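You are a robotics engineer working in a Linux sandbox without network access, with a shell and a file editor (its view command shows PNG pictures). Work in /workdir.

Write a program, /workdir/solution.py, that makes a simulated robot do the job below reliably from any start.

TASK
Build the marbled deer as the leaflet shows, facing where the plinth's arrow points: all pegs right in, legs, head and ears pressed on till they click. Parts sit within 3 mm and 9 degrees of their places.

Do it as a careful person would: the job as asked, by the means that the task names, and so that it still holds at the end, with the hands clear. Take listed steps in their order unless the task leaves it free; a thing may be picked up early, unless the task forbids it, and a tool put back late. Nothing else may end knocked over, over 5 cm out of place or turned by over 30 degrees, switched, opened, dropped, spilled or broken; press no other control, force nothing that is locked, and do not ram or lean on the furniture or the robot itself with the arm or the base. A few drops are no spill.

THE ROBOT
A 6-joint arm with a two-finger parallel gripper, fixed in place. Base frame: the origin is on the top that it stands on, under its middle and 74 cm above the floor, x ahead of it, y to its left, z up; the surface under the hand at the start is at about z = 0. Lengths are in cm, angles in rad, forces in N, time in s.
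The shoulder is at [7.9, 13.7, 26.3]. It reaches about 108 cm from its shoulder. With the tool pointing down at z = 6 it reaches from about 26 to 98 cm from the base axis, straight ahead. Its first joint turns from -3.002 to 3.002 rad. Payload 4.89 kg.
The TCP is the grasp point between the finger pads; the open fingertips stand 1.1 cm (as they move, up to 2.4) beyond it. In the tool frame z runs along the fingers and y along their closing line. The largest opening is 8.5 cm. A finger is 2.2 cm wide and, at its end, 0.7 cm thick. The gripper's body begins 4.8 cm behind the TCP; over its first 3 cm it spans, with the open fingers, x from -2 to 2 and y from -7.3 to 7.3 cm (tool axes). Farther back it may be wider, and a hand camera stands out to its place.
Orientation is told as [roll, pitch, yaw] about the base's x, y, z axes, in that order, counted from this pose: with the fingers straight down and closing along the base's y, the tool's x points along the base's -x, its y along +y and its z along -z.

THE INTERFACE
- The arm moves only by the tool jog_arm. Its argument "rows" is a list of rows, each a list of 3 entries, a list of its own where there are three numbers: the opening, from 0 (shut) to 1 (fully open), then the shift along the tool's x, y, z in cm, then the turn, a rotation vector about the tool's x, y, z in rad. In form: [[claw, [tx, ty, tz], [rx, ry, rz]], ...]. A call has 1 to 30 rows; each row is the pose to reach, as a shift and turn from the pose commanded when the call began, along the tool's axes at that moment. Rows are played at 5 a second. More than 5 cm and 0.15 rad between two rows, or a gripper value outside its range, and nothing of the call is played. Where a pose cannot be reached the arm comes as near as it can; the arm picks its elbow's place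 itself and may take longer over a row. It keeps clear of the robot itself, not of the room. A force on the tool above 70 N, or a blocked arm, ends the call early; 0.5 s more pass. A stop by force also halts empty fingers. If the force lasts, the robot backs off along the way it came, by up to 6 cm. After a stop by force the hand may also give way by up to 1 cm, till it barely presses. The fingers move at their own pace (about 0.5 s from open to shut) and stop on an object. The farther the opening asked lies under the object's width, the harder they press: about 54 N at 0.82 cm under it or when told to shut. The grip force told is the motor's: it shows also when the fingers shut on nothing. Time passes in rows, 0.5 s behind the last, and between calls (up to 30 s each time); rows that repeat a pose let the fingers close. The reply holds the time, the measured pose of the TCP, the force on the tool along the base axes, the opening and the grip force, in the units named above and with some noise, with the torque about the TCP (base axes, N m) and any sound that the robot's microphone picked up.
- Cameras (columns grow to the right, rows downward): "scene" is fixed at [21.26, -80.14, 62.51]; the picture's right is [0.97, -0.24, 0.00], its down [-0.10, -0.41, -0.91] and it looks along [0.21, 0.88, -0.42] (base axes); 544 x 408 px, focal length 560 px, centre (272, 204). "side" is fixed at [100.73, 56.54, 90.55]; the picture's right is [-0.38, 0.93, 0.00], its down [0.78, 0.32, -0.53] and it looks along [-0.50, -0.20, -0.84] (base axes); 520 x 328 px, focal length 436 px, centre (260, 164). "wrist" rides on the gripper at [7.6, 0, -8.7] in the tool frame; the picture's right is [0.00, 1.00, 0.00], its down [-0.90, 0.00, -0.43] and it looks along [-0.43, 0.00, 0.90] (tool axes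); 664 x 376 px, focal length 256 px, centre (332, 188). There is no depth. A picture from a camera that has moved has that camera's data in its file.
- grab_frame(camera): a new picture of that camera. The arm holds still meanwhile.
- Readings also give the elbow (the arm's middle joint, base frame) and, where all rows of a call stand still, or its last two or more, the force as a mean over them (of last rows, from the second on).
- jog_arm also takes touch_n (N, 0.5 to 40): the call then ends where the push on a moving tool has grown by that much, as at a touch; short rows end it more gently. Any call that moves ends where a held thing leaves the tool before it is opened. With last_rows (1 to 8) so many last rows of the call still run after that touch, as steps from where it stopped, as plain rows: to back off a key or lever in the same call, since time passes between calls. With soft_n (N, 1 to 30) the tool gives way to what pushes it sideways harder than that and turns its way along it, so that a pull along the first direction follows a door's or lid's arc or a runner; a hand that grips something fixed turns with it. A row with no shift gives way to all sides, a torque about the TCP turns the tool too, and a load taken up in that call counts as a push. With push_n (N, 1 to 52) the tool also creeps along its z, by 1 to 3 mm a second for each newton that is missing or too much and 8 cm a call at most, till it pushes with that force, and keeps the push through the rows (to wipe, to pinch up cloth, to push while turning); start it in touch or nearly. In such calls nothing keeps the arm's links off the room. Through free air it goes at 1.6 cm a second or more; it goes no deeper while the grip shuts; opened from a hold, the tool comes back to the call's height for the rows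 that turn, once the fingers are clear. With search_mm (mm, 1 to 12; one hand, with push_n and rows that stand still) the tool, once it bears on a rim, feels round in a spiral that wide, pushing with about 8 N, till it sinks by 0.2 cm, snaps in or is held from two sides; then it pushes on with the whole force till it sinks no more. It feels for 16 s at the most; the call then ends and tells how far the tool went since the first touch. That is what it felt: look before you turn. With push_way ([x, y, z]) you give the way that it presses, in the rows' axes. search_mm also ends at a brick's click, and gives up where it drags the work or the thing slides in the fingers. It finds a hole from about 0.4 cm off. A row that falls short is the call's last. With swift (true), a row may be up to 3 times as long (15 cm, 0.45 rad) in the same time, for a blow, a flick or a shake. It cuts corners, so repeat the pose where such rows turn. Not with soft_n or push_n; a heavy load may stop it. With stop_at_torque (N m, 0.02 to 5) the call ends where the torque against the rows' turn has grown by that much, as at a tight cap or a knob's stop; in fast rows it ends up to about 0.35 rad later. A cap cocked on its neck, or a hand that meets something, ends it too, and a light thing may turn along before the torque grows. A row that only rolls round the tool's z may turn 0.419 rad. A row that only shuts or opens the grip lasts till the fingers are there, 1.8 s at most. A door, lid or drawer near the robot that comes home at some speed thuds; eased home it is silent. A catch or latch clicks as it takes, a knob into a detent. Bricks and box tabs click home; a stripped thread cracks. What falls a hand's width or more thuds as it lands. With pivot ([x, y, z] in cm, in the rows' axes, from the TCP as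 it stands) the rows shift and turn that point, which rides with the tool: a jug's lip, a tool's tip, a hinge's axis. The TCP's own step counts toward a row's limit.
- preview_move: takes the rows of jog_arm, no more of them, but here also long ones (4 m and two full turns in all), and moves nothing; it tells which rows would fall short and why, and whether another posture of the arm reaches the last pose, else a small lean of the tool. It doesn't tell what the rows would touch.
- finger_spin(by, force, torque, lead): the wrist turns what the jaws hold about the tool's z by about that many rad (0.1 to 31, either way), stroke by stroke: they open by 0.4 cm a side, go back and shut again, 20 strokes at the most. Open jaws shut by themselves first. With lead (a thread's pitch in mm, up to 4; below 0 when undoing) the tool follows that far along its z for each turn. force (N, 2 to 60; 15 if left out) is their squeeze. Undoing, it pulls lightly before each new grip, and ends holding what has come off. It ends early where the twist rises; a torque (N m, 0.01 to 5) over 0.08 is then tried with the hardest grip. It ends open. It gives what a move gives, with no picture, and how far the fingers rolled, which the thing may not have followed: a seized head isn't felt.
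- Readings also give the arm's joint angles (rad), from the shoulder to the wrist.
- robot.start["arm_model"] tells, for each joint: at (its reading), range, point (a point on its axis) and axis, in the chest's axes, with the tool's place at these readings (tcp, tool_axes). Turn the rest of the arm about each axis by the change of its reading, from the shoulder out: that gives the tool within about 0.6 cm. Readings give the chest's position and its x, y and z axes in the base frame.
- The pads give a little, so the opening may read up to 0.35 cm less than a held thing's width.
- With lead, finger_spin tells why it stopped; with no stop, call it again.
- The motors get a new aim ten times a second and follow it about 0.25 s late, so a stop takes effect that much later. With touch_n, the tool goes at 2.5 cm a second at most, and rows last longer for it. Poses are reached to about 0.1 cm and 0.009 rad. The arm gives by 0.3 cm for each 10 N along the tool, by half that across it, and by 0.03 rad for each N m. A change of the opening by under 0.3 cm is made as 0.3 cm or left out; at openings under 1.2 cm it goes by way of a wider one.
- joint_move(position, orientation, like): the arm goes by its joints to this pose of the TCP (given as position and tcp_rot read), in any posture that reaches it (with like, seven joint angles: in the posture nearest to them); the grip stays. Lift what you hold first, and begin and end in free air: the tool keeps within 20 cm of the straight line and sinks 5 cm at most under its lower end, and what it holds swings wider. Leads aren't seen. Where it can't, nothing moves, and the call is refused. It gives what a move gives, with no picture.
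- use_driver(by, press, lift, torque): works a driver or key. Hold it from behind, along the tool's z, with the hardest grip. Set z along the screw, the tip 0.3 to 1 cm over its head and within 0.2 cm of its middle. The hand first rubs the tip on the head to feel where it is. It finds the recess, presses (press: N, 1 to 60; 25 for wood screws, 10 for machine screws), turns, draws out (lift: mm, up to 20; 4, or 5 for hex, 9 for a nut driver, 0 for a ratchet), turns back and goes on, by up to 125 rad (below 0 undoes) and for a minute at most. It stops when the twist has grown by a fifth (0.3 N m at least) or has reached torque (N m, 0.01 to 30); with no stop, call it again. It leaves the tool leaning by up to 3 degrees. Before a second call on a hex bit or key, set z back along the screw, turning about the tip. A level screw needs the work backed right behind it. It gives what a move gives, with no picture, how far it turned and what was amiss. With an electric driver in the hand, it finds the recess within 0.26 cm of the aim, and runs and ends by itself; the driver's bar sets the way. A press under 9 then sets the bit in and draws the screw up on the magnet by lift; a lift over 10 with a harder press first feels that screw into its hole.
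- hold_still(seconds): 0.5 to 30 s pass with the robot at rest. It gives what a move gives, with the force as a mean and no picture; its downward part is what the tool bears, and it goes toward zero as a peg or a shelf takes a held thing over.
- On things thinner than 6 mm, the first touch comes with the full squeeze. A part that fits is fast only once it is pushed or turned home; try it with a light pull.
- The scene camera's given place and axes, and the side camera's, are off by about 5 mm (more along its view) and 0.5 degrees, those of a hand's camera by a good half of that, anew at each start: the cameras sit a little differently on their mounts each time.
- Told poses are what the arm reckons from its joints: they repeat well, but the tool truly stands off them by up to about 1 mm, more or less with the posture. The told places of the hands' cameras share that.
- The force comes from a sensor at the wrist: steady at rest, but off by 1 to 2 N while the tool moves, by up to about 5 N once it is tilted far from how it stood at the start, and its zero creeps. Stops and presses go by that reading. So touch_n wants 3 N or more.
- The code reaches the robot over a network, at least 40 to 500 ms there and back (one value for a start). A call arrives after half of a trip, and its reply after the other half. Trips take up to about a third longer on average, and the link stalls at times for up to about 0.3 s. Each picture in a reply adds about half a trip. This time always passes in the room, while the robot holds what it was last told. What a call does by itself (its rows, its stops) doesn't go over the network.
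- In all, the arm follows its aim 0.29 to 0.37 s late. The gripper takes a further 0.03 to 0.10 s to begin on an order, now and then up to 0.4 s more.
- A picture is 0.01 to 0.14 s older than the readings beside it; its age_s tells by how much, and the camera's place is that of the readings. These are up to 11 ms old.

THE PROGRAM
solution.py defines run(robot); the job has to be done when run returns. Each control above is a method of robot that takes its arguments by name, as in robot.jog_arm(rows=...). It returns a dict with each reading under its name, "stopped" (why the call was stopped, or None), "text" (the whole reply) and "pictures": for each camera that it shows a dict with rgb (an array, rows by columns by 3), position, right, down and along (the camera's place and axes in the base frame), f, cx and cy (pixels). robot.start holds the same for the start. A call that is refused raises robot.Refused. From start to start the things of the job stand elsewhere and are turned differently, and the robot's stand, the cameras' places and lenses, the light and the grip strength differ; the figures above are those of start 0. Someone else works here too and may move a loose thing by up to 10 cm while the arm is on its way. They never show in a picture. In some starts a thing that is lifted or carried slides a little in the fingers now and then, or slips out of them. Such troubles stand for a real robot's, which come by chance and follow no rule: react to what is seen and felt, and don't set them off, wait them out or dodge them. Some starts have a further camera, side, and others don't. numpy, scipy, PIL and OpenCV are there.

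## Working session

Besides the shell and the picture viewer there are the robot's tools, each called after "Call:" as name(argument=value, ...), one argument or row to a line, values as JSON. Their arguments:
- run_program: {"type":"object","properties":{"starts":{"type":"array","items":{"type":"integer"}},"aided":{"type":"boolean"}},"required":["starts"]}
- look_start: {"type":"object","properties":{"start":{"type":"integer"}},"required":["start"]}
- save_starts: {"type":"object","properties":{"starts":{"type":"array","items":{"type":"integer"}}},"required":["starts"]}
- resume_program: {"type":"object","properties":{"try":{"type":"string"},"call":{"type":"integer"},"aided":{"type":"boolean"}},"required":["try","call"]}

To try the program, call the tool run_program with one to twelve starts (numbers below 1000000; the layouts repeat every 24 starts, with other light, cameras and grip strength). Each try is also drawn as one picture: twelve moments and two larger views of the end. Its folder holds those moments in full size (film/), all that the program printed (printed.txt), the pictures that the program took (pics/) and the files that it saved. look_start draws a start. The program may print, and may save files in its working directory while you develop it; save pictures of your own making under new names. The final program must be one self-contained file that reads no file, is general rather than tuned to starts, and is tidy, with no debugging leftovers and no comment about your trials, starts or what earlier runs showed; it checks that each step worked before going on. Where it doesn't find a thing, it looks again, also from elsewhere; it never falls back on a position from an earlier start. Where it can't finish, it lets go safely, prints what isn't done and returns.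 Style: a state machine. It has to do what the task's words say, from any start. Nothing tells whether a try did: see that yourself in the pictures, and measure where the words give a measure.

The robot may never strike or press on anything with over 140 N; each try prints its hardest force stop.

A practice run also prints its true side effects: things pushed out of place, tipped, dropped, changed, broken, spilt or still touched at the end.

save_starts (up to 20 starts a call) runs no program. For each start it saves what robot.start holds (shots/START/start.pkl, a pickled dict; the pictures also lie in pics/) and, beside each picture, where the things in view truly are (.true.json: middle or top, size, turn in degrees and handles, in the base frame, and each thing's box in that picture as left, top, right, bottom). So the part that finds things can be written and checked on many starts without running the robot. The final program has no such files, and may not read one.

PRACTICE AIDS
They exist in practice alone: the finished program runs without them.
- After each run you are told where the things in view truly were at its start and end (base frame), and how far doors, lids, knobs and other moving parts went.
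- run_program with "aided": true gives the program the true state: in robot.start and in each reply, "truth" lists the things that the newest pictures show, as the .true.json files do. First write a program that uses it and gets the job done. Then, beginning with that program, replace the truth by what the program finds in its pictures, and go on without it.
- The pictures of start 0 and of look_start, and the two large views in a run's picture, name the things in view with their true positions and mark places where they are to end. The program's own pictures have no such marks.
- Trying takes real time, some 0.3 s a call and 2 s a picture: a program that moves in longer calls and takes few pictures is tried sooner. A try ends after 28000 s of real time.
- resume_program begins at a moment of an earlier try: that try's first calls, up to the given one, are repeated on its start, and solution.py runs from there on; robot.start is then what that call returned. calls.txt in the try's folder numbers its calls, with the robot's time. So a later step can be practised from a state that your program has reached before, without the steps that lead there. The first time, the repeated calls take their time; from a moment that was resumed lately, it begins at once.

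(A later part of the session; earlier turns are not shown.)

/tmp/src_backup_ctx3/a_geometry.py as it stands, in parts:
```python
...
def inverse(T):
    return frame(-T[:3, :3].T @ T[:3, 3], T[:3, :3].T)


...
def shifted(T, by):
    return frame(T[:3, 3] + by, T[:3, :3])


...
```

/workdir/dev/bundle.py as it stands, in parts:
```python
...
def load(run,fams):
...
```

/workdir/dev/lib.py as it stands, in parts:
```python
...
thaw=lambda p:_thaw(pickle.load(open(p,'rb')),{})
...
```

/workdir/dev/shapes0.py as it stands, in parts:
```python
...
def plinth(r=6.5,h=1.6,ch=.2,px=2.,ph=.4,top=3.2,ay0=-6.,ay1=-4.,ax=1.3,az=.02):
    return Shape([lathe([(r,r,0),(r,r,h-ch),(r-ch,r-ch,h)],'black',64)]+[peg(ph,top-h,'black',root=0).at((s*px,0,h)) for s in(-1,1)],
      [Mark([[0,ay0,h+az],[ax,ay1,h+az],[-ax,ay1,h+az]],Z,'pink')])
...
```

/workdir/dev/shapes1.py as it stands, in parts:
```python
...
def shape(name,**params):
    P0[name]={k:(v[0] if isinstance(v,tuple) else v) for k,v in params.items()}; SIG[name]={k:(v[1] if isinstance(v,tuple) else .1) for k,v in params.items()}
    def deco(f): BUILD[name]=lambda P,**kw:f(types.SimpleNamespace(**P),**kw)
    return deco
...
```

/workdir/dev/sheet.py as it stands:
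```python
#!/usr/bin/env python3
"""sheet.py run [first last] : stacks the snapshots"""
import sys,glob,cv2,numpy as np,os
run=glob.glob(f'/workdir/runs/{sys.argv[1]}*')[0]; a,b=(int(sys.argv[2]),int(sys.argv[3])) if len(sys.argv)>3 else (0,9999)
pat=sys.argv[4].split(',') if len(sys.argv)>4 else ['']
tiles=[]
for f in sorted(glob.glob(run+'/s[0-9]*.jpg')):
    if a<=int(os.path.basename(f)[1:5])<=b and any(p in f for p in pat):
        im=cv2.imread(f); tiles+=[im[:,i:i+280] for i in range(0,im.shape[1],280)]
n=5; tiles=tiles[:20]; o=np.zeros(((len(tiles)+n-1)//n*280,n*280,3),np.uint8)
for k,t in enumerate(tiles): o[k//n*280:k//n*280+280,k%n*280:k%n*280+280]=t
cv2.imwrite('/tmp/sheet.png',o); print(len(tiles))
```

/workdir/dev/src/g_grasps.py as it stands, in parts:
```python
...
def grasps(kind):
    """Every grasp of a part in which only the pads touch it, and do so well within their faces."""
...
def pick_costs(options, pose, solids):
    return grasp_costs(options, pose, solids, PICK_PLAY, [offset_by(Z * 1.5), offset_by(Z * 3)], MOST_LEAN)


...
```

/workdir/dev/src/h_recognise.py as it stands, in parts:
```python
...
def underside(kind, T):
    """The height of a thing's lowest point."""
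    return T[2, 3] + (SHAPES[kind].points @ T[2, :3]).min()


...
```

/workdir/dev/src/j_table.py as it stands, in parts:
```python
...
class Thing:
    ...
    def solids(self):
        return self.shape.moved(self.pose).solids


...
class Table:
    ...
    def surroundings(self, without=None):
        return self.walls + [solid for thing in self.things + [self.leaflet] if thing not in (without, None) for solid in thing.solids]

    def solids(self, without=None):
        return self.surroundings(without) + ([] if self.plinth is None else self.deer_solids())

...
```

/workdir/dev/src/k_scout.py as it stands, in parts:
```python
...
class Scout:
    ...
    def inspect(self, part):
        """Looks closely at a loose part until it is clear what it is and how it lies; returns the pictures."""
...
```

```bash
cd /workdir; cat dev/t.py; awk '/===== right ear/{p=1} p' runs/020_start48/log.txt | cut -c1-170 | head -14; python3 dev/sheet.py 020_start48 440 520 inspect; ls runs/020_start48/film runs/020_start48/k*
```

```text
from lib import *
def show(b,name,pose=None):
    tb=b.table; step=[s for s in STEPS if s.name==name][0]; b.step=step; b.failed=[]
    part=b.part=[p for p in tb.things if p.kind==step.kind][0]; t=time.time()
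    if pose is not None: part.pose=pose
    try: b.plan()
    except Trouble as e: print(name,part.pose[2,:3].round(1),e); return
    g=b.options[0]; H=part.pose@g.hand
    print(name,part.pose[2,:3].round(1),'direct' if b.stop is None else f'stop up={b.stop[2,:3].round(1)}','cost',round(g.cost,1),'w',round(g.width,2),'lean',lean(H).round(2),'tip',tip_height(H,g.width).round(2),'c',(carry(inverse(g.hand),g.centre)-Z*tip_reach(g.width)).round(2),'t',round(time.time()-t,1))
if __name__=='__main__':
  for run,label,name in [('018_start49','k0435','left ear'),('018_start49','k0435','right ear'),('018_start51','k0465','left ear'),('018_start51','k0538','right ear'),('018_start51','k0359','collar')]:
    show(thaw(glob.glob(f'/workdir/runs/{run}/{label}*')[0]),name)
[465] ===== right ear 1083
[471] inspect right ear 0.908 [-0.2   0.98  0.09  0.62] [('right ear', 0.38, -0.1)]
[471] stopover inf inf False
[471] TROUBLE nudge the right ear can be neither grasped nor pushed as it lies
[485] inspect right ear 0.892 [-0.17  0.98  0.12  0.61] [('right ear', 0.47, 0.1)]
[485] stopover inf inf False
[485] TROUBLE nudge the right ear can be neither grasped nor pushed as it lies
[499] inspect right ear 0.894 [-0.15  0.98  0.13  0.6 ] [('right ear', 0.5, 0.5)]
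[499] stopover inf inf False
[499] TROUBLE nudge the right ear can be neither grasped nor pushed as it lies
[513] inspect right ear 0.913 [-0.17  0.98  0.11  0.63] [('right ear', 0.47, 0.1)]
[513] stopover inf inf False
[513] TROUBLE nudge the right ear can be neither grasped nor pushed as it lies
[527] inspect right ear 0.893 [-0.16  0.98  0.11  0.62] [('right ear', 0.49, 0.5)]
8
runs/020_start48/k0077_left_leg.pkl
runs/020_start48/k0112_right_leg.pkl
runs/020_start48/k0155_body.pkl
runs/020_start48/k0186_left_arm.pkl
runs/020_start48/k0221_right_arm.pkl
runs/020_start48/k0254_tail.pkl
runs/020_start48/k0304_collar.pkl
runs/020_start48/k0340_head.pkl
runs/020_start48/k0402_left_ear.pkl
runs/020_start48/k0465_right_ear.pkl
runs/020_start48/k0480_right_ear.pkl
runs/020_start48/k0494_right_ear.pkl
runs/020_start48/k0508_right_ear.pkl
runs/020_start48/k0522_right_ear.pkl
runs/020_start48/k0536_right_ear.pkl
runs/020_start48/k0550_right_ear.pkl

runs/020_start48/film:
00_0s.png
01_39s.png
02_87s.png
03_141s.png
04_235s.png
05_338s.png
06_534s.png
07_736s.png
08_960s.png
09_1126s.png
10_1330s.png
11_1538s.png
```

View /tmp/sheet.png

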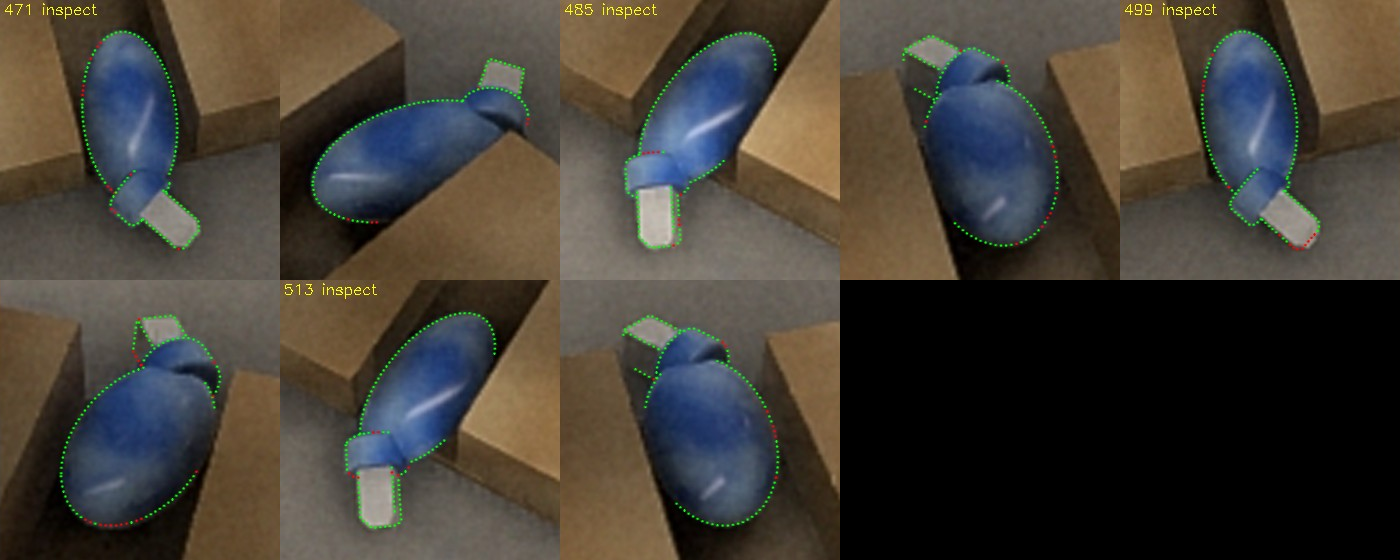

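```bash
cd /workdir; cat > /tmp/e1.py <<'E'
exec(open('/workdir/dev/lib.py').read())
b=thaw('/workdir/runs/020_start48/k0480_right_ear.pkl'); T=b.table
OUT,_,_=pickle.load(open('/workdir/runs/020_start48/snaps.pkl','rb'))
part=[p for p in T.things if 'ear' in p.kind][0]; part.pose=[e for e in OUT if e['label']=='inspect'][-1]['T']
print(part.pose, underside(part.kind,part.pose), T.plinth[:3,3], [ (t.kind,t.place) for t in T.things])
opts=grasps(part.kind); level=underside(part.kind,part.pose); P=shifted(part.pose,-Z*level*(level<.25))
blk=[t for t in T.things if t.kind=='block'][0]
print(inverse(blk.pose)@part.pose)
for name,sol in (('all',T.solids(part)),('no deer',T.surroundings(part)),('block only',blk.solids),('rails',blk.solids[:2]),('none',[])):
    c=pick_costs(opts,P,sol); print(name,np.isfinite(c).sum(),sorted({round(opts[i].width,2) for i in np.flatnonzero(np.isfinite(c))}))
E
python3 /tmp/e1.py; grep "end\|diverged" /tmp/c?.log
```

```text
[[-0.879 -0.192  0.436 57.166]
 [ 0.452 -0.052  0.89  41.911]
 [-0.149  0.98   0.133  0.597]
 [ 0.     0.     0.     1.   ]] -0.03803508579215853 [49.172 27.874 -0.004] [('block', array([68.484, 48.249,  1.173])), ('antler', array([65.032, 50.038,  4.434])), ('antler', array([68.768, 52.132,  4.434])), ('muzzle', array([60.428, 22.316,  1.276])), ('right ear', array([58.567, 42.432,  0.891]))]
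[[ -0.545  -0.194   0.816 -12.971]
 [  0.826   0.047   0.562   0.09 ]
 [ -0.148   0.98    0.135   0.588]
 [  0.      0.      0.      1.   ]]
all 0 []
no deer 12 [np.float64(0.71), np.float64(5.15)]
block only 12 [np.float64(0.71), np.float64(5.15)]
rails 12 [np.float64(0.71), np.float64(5.15)]
none 488 [np.float64(0.71), np.float64(2.08), np.float64(2.11), np.float64(2.27), np.float64(5.15)]
/tmp/c1.log:<function run at 0x7f2a61fde980> end 180
/tmp/c1.log:<function run at 0x7f9b4a4ea980> end 104
/tmp/c2.log:<function run at 0x7ffbb1b12980> end 128
/tmp/c2.log:<function run at 0x7efc8630e980> end 111
```

View /workdir/runs/020_start48/film/11_1538s.png

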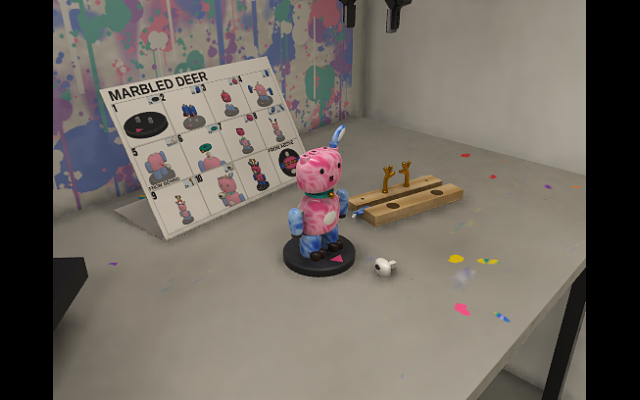

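```bash
cd /workdir; awk '/===== left ear/{p=1} p' runs/020_start69/log.txt | grep -v "spot\|search" | cut -c1-170 | head -32; ls runs/020_start69/k* | tail -8; grep "end\|diverged" /tmp/c?.log | wc -l
```

```text
[422] ===== left ear 1039
[426] inspect left ear 0.91 [-0.19  0.98  0.08  0.58] [('right ear', 0.65, -0.2)]
[428] grasp 3.8 width 2.08 line [-0.7 -0.2  0.7] along [ 0.3 -1.  -0. ] lean 0.109
[429] before grip 0.985 101.0 [-0.023  0.004  0.005]
[433] touched down -0.002
[436] gripped -0.07
[438] in hand 0.93 [ 0.018  0.046  0.022  0.001 -0.028 -0.022]
[444] in hand 0.918 [ 0.008  0.006  0.017 -0.031 -0.002 -0.009]
[444] deer 0.8 71.0 [-0.072  0.094 -0.059 -0.001 -0.001  0.001]
[447] in hand 0.895 [-0.027  0.005  0.012 -0.011 -0.005  0.001]
[447] deer 0.743 133.0 [-0.063  0.101 -0.066 -0.001 -0.001  0.   ]
[451] touch 4 1.211 [-0.472  0.181  0.089]
[454] touch 6 1.201 [-0.091  0.472 -0.153]
[457] touch 8 1.211 [0.031 0.558 0.347]
[460] touch 10 1.191 [-0.111  0.012  0.72 ]
[462]    ! stopped in row 4: the held thing left the tool; the commanded pose is now the me ['the tool went since the first touch: [-0.03, -0.06, -0.39]', 'heard: thud']
[462] TROUBLE insert the part slipped out of the fingers
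[480] inspect left ear 0.883 [-0.23  0.97  0.1   0.63] [('right ear', 0.6, -0.2)]
[480] stopover inf inf False
[481] nudge [0. 4. 0.] 0.0
[491] inspect left ear 0.823 [-0.27  0.95  0.13  0.62] [('right ear', 0.6, 0.1)]
[491] stopover inf inf False
[491] TROUBLE nudge the left ear can be neither grasped nor pushed as it lies
[504] inspect left ear 0.818 [-0.22  0.97  0.1   0.61] [('right ear', 0.62, 0.1)]
[504] stopover inf inf False
[507] nudge [-0.695  3.939  0.   ] 0.6
[517] inspect left ear 0.881 [-0.19  0.98  0.07  0.66] [('right ear', 0.62, -0.2)]
[517] stopover inf inf False
[519] nudge [-0.695  3.939  0.   ] 0.629
[528] inspect left ear 0.887 [-0.05  1.   -0.04  0.53] [('right ear', 0.63, -0.1)]
[528] stopover inf inf False
[528] TROUBLE nudge the left ear can be neither grasped nor pushed as it lies
runs/020_start69/k0364_head.pkl
runs/020_start69/k0422_left_ear.pkl
runs/020_start69/k0475_left_ear.pkl
runs/020_start69/k0499_left_ear.pkl
runs/020_start69/k0535_left_ear.pkl
runs/020_start69/k0546_left_ear.pkl
runs/020_start69/k0558_left_ear.pkl
runs/020_start69/k0570_left_ear.pkl
5
```

```bash
cd /workdir; python3 - <<'E'
import glob,cv2,numpy as np
f=sorted(glob.glob('runs/020_start69/film/*'))[-1]; a=cv2.imread(f)
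s=sorted(glob.glob('runs/020_start69/s*inspect.jpg'))[-1]; b=cv2.imread(s)
o=np.zeros((400+280,max(a.shape[1],b.shape[1]),3),np.uint8); o[:400,:a.shape[1]]=a[:400]; o[400:,:b.shape[1]]=b; cv2.imwrite('/tmp/a.png',o)
E
```

```text
(no output)
```

View /tmp/a.png

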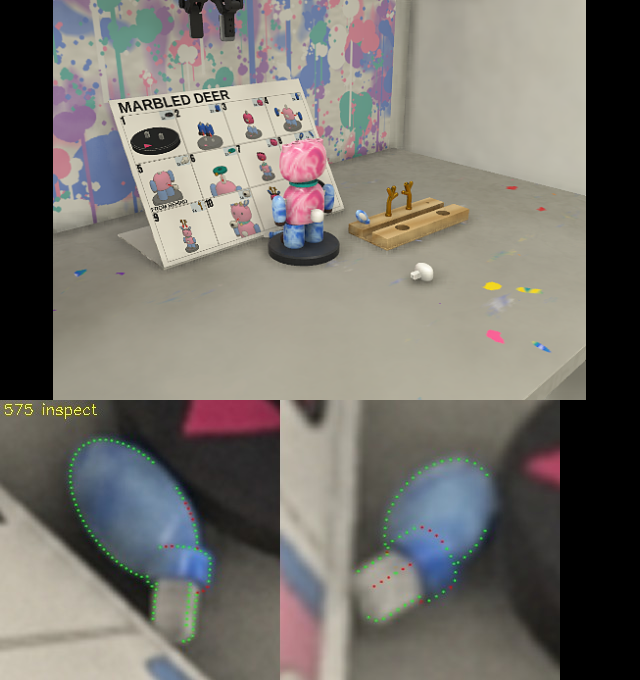

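```bash
cd /workdir; export OMP_NUM_THREADS=1 OPENBLAS_NUM_THREADS=1; sleep 100; R=$(ls runs/020_*/snaps.pkl | cut -d/ -f2); echo $R; time python3 dev/bundle.py tail,muzzle,ear,antler $R
```

```text
020_start48 020_start50 020_start57 020_start69 020_start71 020_start75
mount [-0.001 -0.014 -0.016  0.     0.     0.   ] -0.05
mount [-0.007 -0.021  0.002  0.    -0.    -0.   ] 0.03
mount [ 0.006 -0.012  0.003  0.     0.     0.   ] 0.0
mount [ 0.001 -0.015  0.004  0.    -0.    -0.   ] 0.07
mount [-0.003 -0.019 -0.     0.    -0.    -0.   ] 0.01
mount [-0.002 -0.028  0.011  0.001 -0.     0.   ] 0.03
tail 12 37 0.914 -> 0.923
   a=1.115(+0.01), b=1.270(+0.01), c=1.148(-0.01), p=2.501(+0.04), low=-0.699(-0.03), z=0.743(-0.04), y=0.011(+0.01), e=1.996(-0.00), taper=-0.002(-0.00), half=0.464(+0.01), L=1.651(+0.01), pz=0.927(-0.05)
   in hand [ 0.008  0.034  0.007  0.001  0.    -0.002] [0.012 0.05  0.008 0.004 0.002 0.006]
muzzle 5 20 0.859 -> 0.889
   a=1.825(+0.03), b=1.128(+0.02), c=1.366(+0.01), p=2.795(-0.08), low=-0.858(+0.00), z=1.131(-0.03), y=0.000(+0.00), e=1.983(-0.02), taper=-0.015(-0.01), half=0.466(+0.01), L=1.626(-0.00), pz=1.099(-0.07), na=0.635(+0.00), nb=0.363(-0.01), nc=0.489(+0.05), ny=-1.008(+0.00), nz=1.517(-0.05), np_=1.951(-0.05)
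   in hand [0.005 0.027 0.008 0.005 0.001 0.002] [0.03  0.015 0.018 0.003 0.003 0.002]
ear 25 73 0.863 -> 0.870
   a=1.058(+0.00), b=0.612(+0.00), c=2.004(+0.01), p=2.004(+0.00), e=2.036(+0.04), taper=-0.008(-0.01), lx=1.188(-0.01), ly=-0.002(-0.00), lz=1.732(+0.02), ang=0.727(-0.00), half=0.362(+0.01), L=1.144(+0.01), r=0.664(+0.01), top=0.667(-0.01), edge=0.053(-0.01), wa=0.599(-0.00), wb=0.213(-0.01), wc=1.362(+0.01), wy=-0.423(+0.03), wz=0.131(+0.01), ma=0.533(-0.00), mc=1.295(+0.02), my=-0.500(+0.02), mz=0.261(+0.01)
   in hand [-0.005  0.021 -0.001  0.     0.001  0.015] [0.029 0.069 0.02  0.011 0.003 0.027]
antler 5 21 0.747 -> 0.768
   r0=0.468(-0.01), z1=2.951(-0.02), r1=0.474(-0.02), x2=1.221(+0.00), z2=5.649(+0.01), x3=0.058(+0.01), z3=3.375(+0.01), x4=2.016(-0.00), z4=4.132(+0.01), r2=0.393(-0.02), x5=0.635(-0.01), z5=4.036(+0.02), x6=-0.278(+0.01), z6=5.644(+0.00), r3=0.398(-0.01), half=0.341(-0.02), L=1.139(-0.06), r=0.668(-0.01), top=0.458(-0.04), edge=0.008(-0.05)
   in hand [ 0.006  0.006  0.004  0.003 -0.001 -0.007] [0.01  0.011 0.007 0.006 0.001 0.012]
real	0m8.981s
user	0m8.428s
sys	0m0.512s
```

```bash
cd /workdir; export OMP_NUM_THREADS=1 OPENBLAS_NUM_THREADS=1; R=$(ls runs/020_*/snaps.pkl | cut -d/ -f2); time python3 dev/bundle.py leg,arm,head,body,tail,muzzle,ear,antler $R; python3 -c "
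import cv2,numpy as np
cv2.imwrite('/tmp/a.png',np.vstack([cv2.imread(f'/tmp/fit_{k}.png')[:280] for k in ('leg','head','tail','muzzle','antler')]))"
```

```text
mount [ 0.001 -0.019 -0.012  0.     0.     0.   ] -0.01
mount [-0.005 -0.031 -0.013 -0.     0.    -0.   ] -0.0
mount [ 0.001 -0.009  0.032  0.     0.    -0.   ] -0.02
mount [ 0.001 -0.008  0.013  0.001 -0.     0.   ] 0.0
mount [-0.005 -0.03   0.021 -0.     0.    -0.   ] -0.03
mount [ 0.001 -0.035  0.055  0.    -0.     0.   ] 0.0
leg 25 76 0.833 -> 0.864
   a=1.816(+0.01), b=2.024(+0.01), c=2.885(+0.09), p=4.091(-0.15), low=-0.713(+0.03), high=0.809(-0.01), e=2.000(+0.00), taper=-0.009(-0.01), r=0.506(+0.01), top=5.778(+0.02), ta=0.761(+0.00), tb=1.017(+0.02), tc=0.833(+0.13), tp=3.180(-1.52), tlow=-0.712(+0.21), tx=0.689(+0.01), ty=-1.948(+0.01), tz=0.615(-0.03), hole=0.456(-0.01)
   in hand [-0.002  0.044 -0.005 -0.01   0.004 -0.001] [0.055 0.06  0.022 0.019 0.006 0.018]
arm 28 92 0.830 -> 0.845
   a=1.162(+0.01), b=1.312(+0.02), c=2.511(+0.04), p=2.872(-0.10), z=2.703(-0.08), e=2.001(+0.00), taper=0.000(+0.00), half=0.461(+0.01), L=1.580(+0.02), pz=3.912(-0.06), ha=0.899(+0.01), hb=1.059(+0.01), hc=0.800(+0.02), hp=2.990(-0.14), hlow=-0.864(-0.01), hz=0.629(-0.04)
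   in hand [-0.014  0.032 -0.003  0.003 -0.002  0.004] [0.024 0.049 0.017 0.017 0.005 0.018]
head 13 68 0.798 -> 0.837
   a=4.517(+0.01), b=2.912(+0.01), c=3.541(+0.02), p=2.754(-0.02), mid=3.128(-0.03), low=-0.888(+0.01), e=2.008(+0.01), taper=-0.001(-0.00), sz=2.536(+0.14), sh=0.454(-0.01), br=0.848(+0.01), x1=3.211(+0.01), z1=6.502(-0.01), x2=1.254(+0.00), z2=6.757(-0.01), edge=0.090(+0.01), hole=0.359(-0.00), ea=0.353(-0.03), eb=0.256(-0.04), ec=0.472(-0.01), ex=1.903(+0.02), ey=-2.565(-0.04), ez=4.250(-0.03)
   in hand [-0.01   0.042  0.003  0.001  0.     0.005] [0.055 0.054 0.02  0.009 0.008 0.006]
body 12 38 0.891 -> 0.893
   a=4.105(-0.00), b=2.817(+0.01), c=4.028(+0.03), p=2.791(+0.03), mid=2.845(-0.03), low=-0.715(+0.01), e=2.015(+0.02), taper=-0.001(-0.00), tz=2.169(-0.02), az=4.258(-0.03), sh=0.456(-0.00), half=0.607(+0.00), L=2.534(-0.02), ba=1.516(+0.01), bc=1.258(+0.02), bz=2.845(-0.06)
   in hand [-0.018  0.033  0.001 -0.007 -0.003 -0.001] [0.01  0.033 0.005 0.008 0.005 0.007]
tail 12 37 0.915 -> 0.921
   a=1.116(+0.01), b=1.270(+0.01), c=1.148(-0.01), p=2.503(+0.04), low=-0.699(-0.03), z=0.743(-0.04), y=0.011(+0.01), e=1.995(-0.01), taper=-0.003(-0.00), half=0.465(+0.01), L=1.652(+0.01), pz=0.926(-0.05)
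   in hand [ 0.009  0.034  0.009  0.001  0.    -0.002] [0.011 0.052 0.007 0.004 0.002 0.006]
muzzle 5 20 0.861 -> 0.888
   a=1.822(+0.03), b=1.126(+0.02), c=1.366(+0.01), p=2.789(-0.08), low=-0.858(+0.00), z=1.132(-0.03), y=0.004(+0.00), e=1.984(-0.02), taper=-0.013(-0.01), half=0.465(+0.01), L=1.623(-0.01), pz=1.103(-0.07), na=0.633(-0.00), nb=0.355(-0.02), nc=0.494(+0.05), ny=-1.009(+0.00), nz=1.517(-0.05), np_=1.940(-0.06)
   in hand [0.007 0.026 0.011 0.005 0.001 0.001] [0.029 0.015 0.018 0.003 0.003 0.002]
ear 25 73 0.862 -> 0.871
   a=1.057(+0.00), b=0.611(+0.00), c=2.003(+0.01), p=2.003(+0.00), e=2.042(+0.04), taper=-0.008(-0.01), lx=1.188(-0.01), ly=-0.002(-0.00), lz=1.730(+0.02), ang=0.728(-0.00), half=0.362(+0.01), L=1.141(+0.01), r=0.664(+0.01), top=0.667(-0.01), edge=0.053(-0.01), wa=0.599(-0.00), wb=0.211(-0.01), wc=1.342(-0.01), wy=-0.426(+0.02), wz=0.111(-0.01), ma=0.533(-0.00), mc=1.295(+0.01), my=-0.499(+0.02), mz=0.262(+0.01)
   in hand [-0.004  0.022  0.001 -0.     0.001  0.015] [0.029 0.069 0.019 0.011 0.003 0.027]
antler 5 21 0.738 -> 0.772
   r0=0.469(-0.01), z1=2.949(-0.02), r1=0.475(-0.02), x2=1.218(+0.00), z2=5.642(+0.00), x3=0.061(+0.01), z3=3.377(+0.01), x4=2.013(-0.01), z4=4.128(+0.00), r2=0.394(-0.02), x5=0.637(-0.01), z5=4.031(+0.01), x6=-0.277(+0.01), z6=5.636(-0.01), r3=0.398(-0.01), half=0.341(-0.01), L=1.133(-0.07), r=0.669(-0.01), top=0.460(-0.04), edge=0.012(-0.05)
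   in hand [ 0.007  0.009  0.006  0.004 -0.001 -0.008] [0.01  0.01  0.007 0.005 0.001 0.013]
real	0m26.951s
user	0m25.859s
sys	0m1.056s
```

View /tmp/a.png

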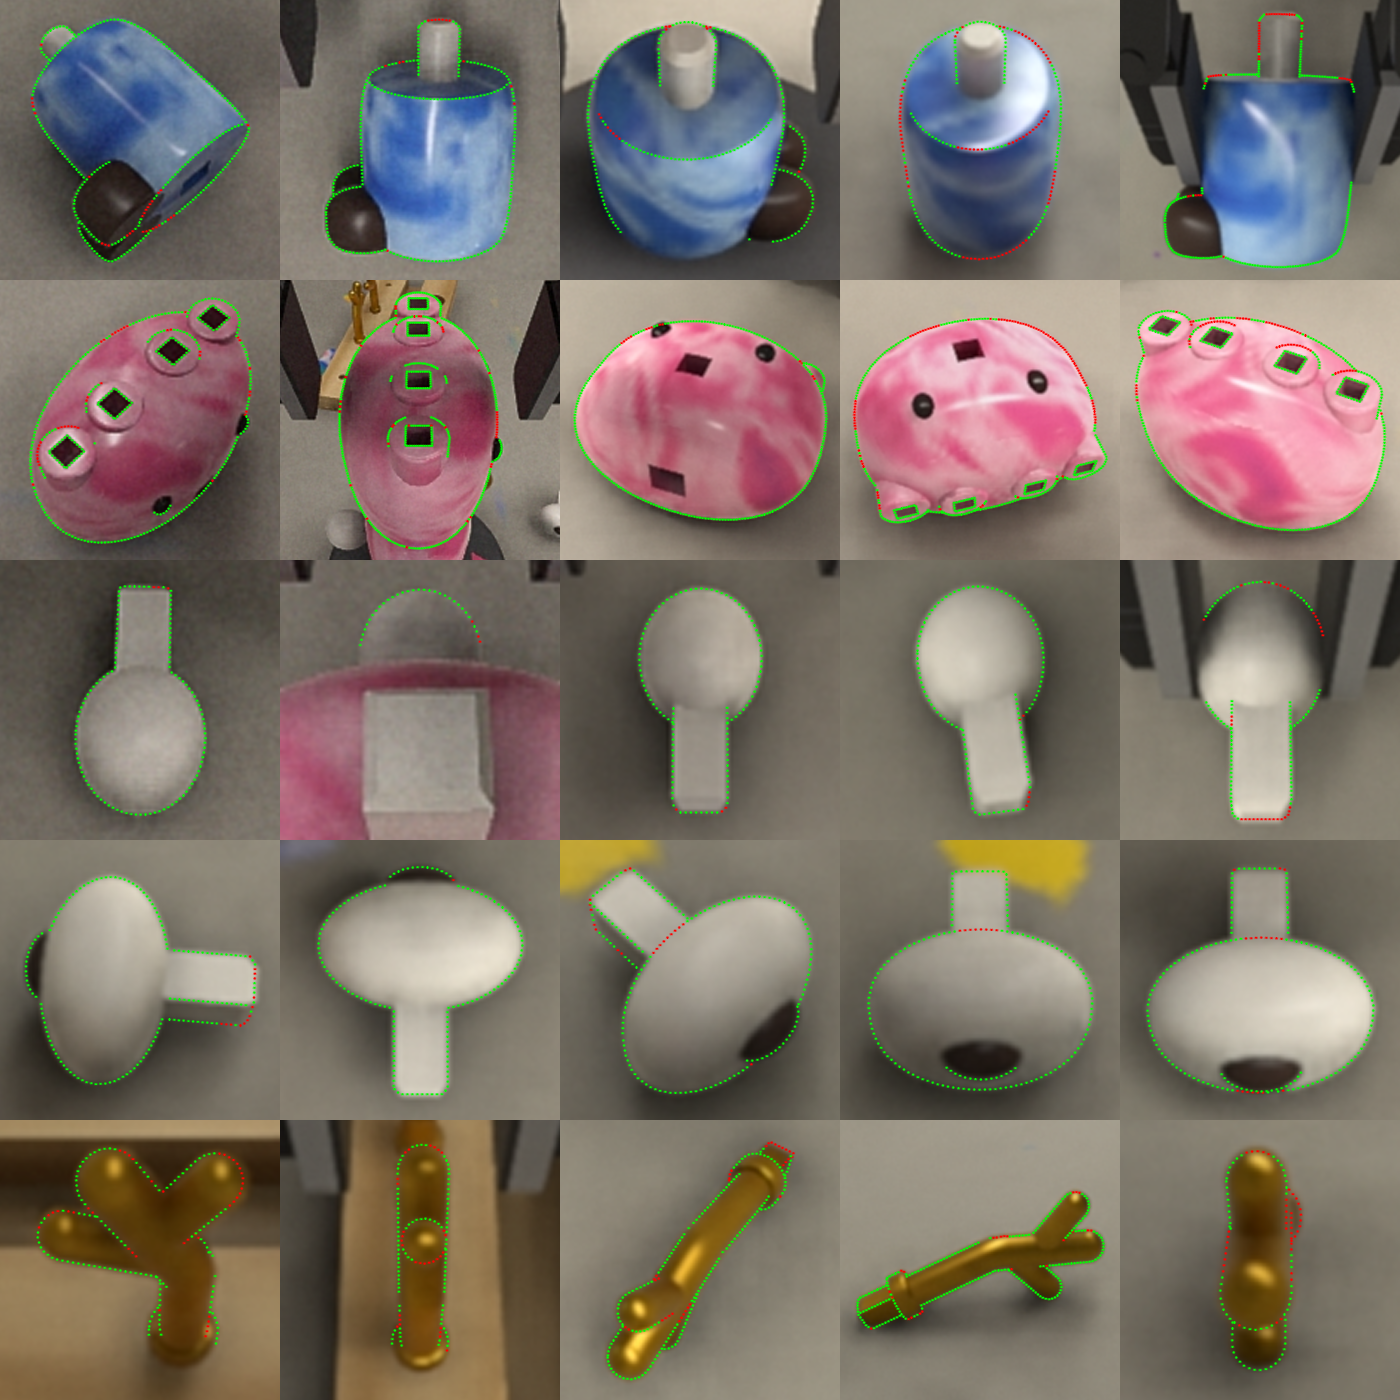

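```bash
cd /workdir; ls; ls dev dev/src runs; wc -l dev/src/*
```

```text
dev
mont.py
pics
runs
shots
solution.py
start0
tab.py
dev:
base.py
build.py
bundle.py
collect.py
devkit.py
ed.py
fitshape.py
inhand.py
lateral.py
lib.py
main_aided.py
main_collect.py
main_dev.py
main_survey.py
main_x.py
objs.pkl
old_builder.py
params.pkl
params1.pkl
shapes0.py
shapes1.py
sheet.py
show.py
src
t.py
t2.py
t3.py
tri.py

dev/src:
a_geometry.py
b_parts.py
c_edges.py
d_fit.py
e_arm.py
f_hand.py
g_grasps.py
h_recognise.py
head.py
i_survey.py
j_table.py
k_scout.py
l_builder.py

runs:
002_start1
004_start4
005_start4
006_start4
007_start14
008_start4
009_start4
010_start4
011_start4
012_start1
012_start14
013_start1
014_start24
014_start25
014_start26
014_start27
014_start28
014_start29
014_start30
014_start31
014_start32
014_start33
014_start34
014_start35
015_start1
016_start1
017_start38
017_start45
018_start49
018_start51
019_start49
020_start48
020_start50
020_start57
020_start69
020_start71
020_start75
   204 dev/src/a_geometry.py
   132 dev/src/b_parts.py
   188 dev/src/c_edges.py
    78 dev/src/d_fit.py
   240 dev/src/e_arm.py
   125 dev/src/f_hand.py
   223 dev/src/g_grasps.py
   233 dev/src/h_recognise.py
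    12 dev/src/head.py
   112 dev/src/i_survey.py
   123 dev/src/j_table.py
   250 dev/src/k_scout.py
   430 dev/src/l_builder.py
  2350 total
```

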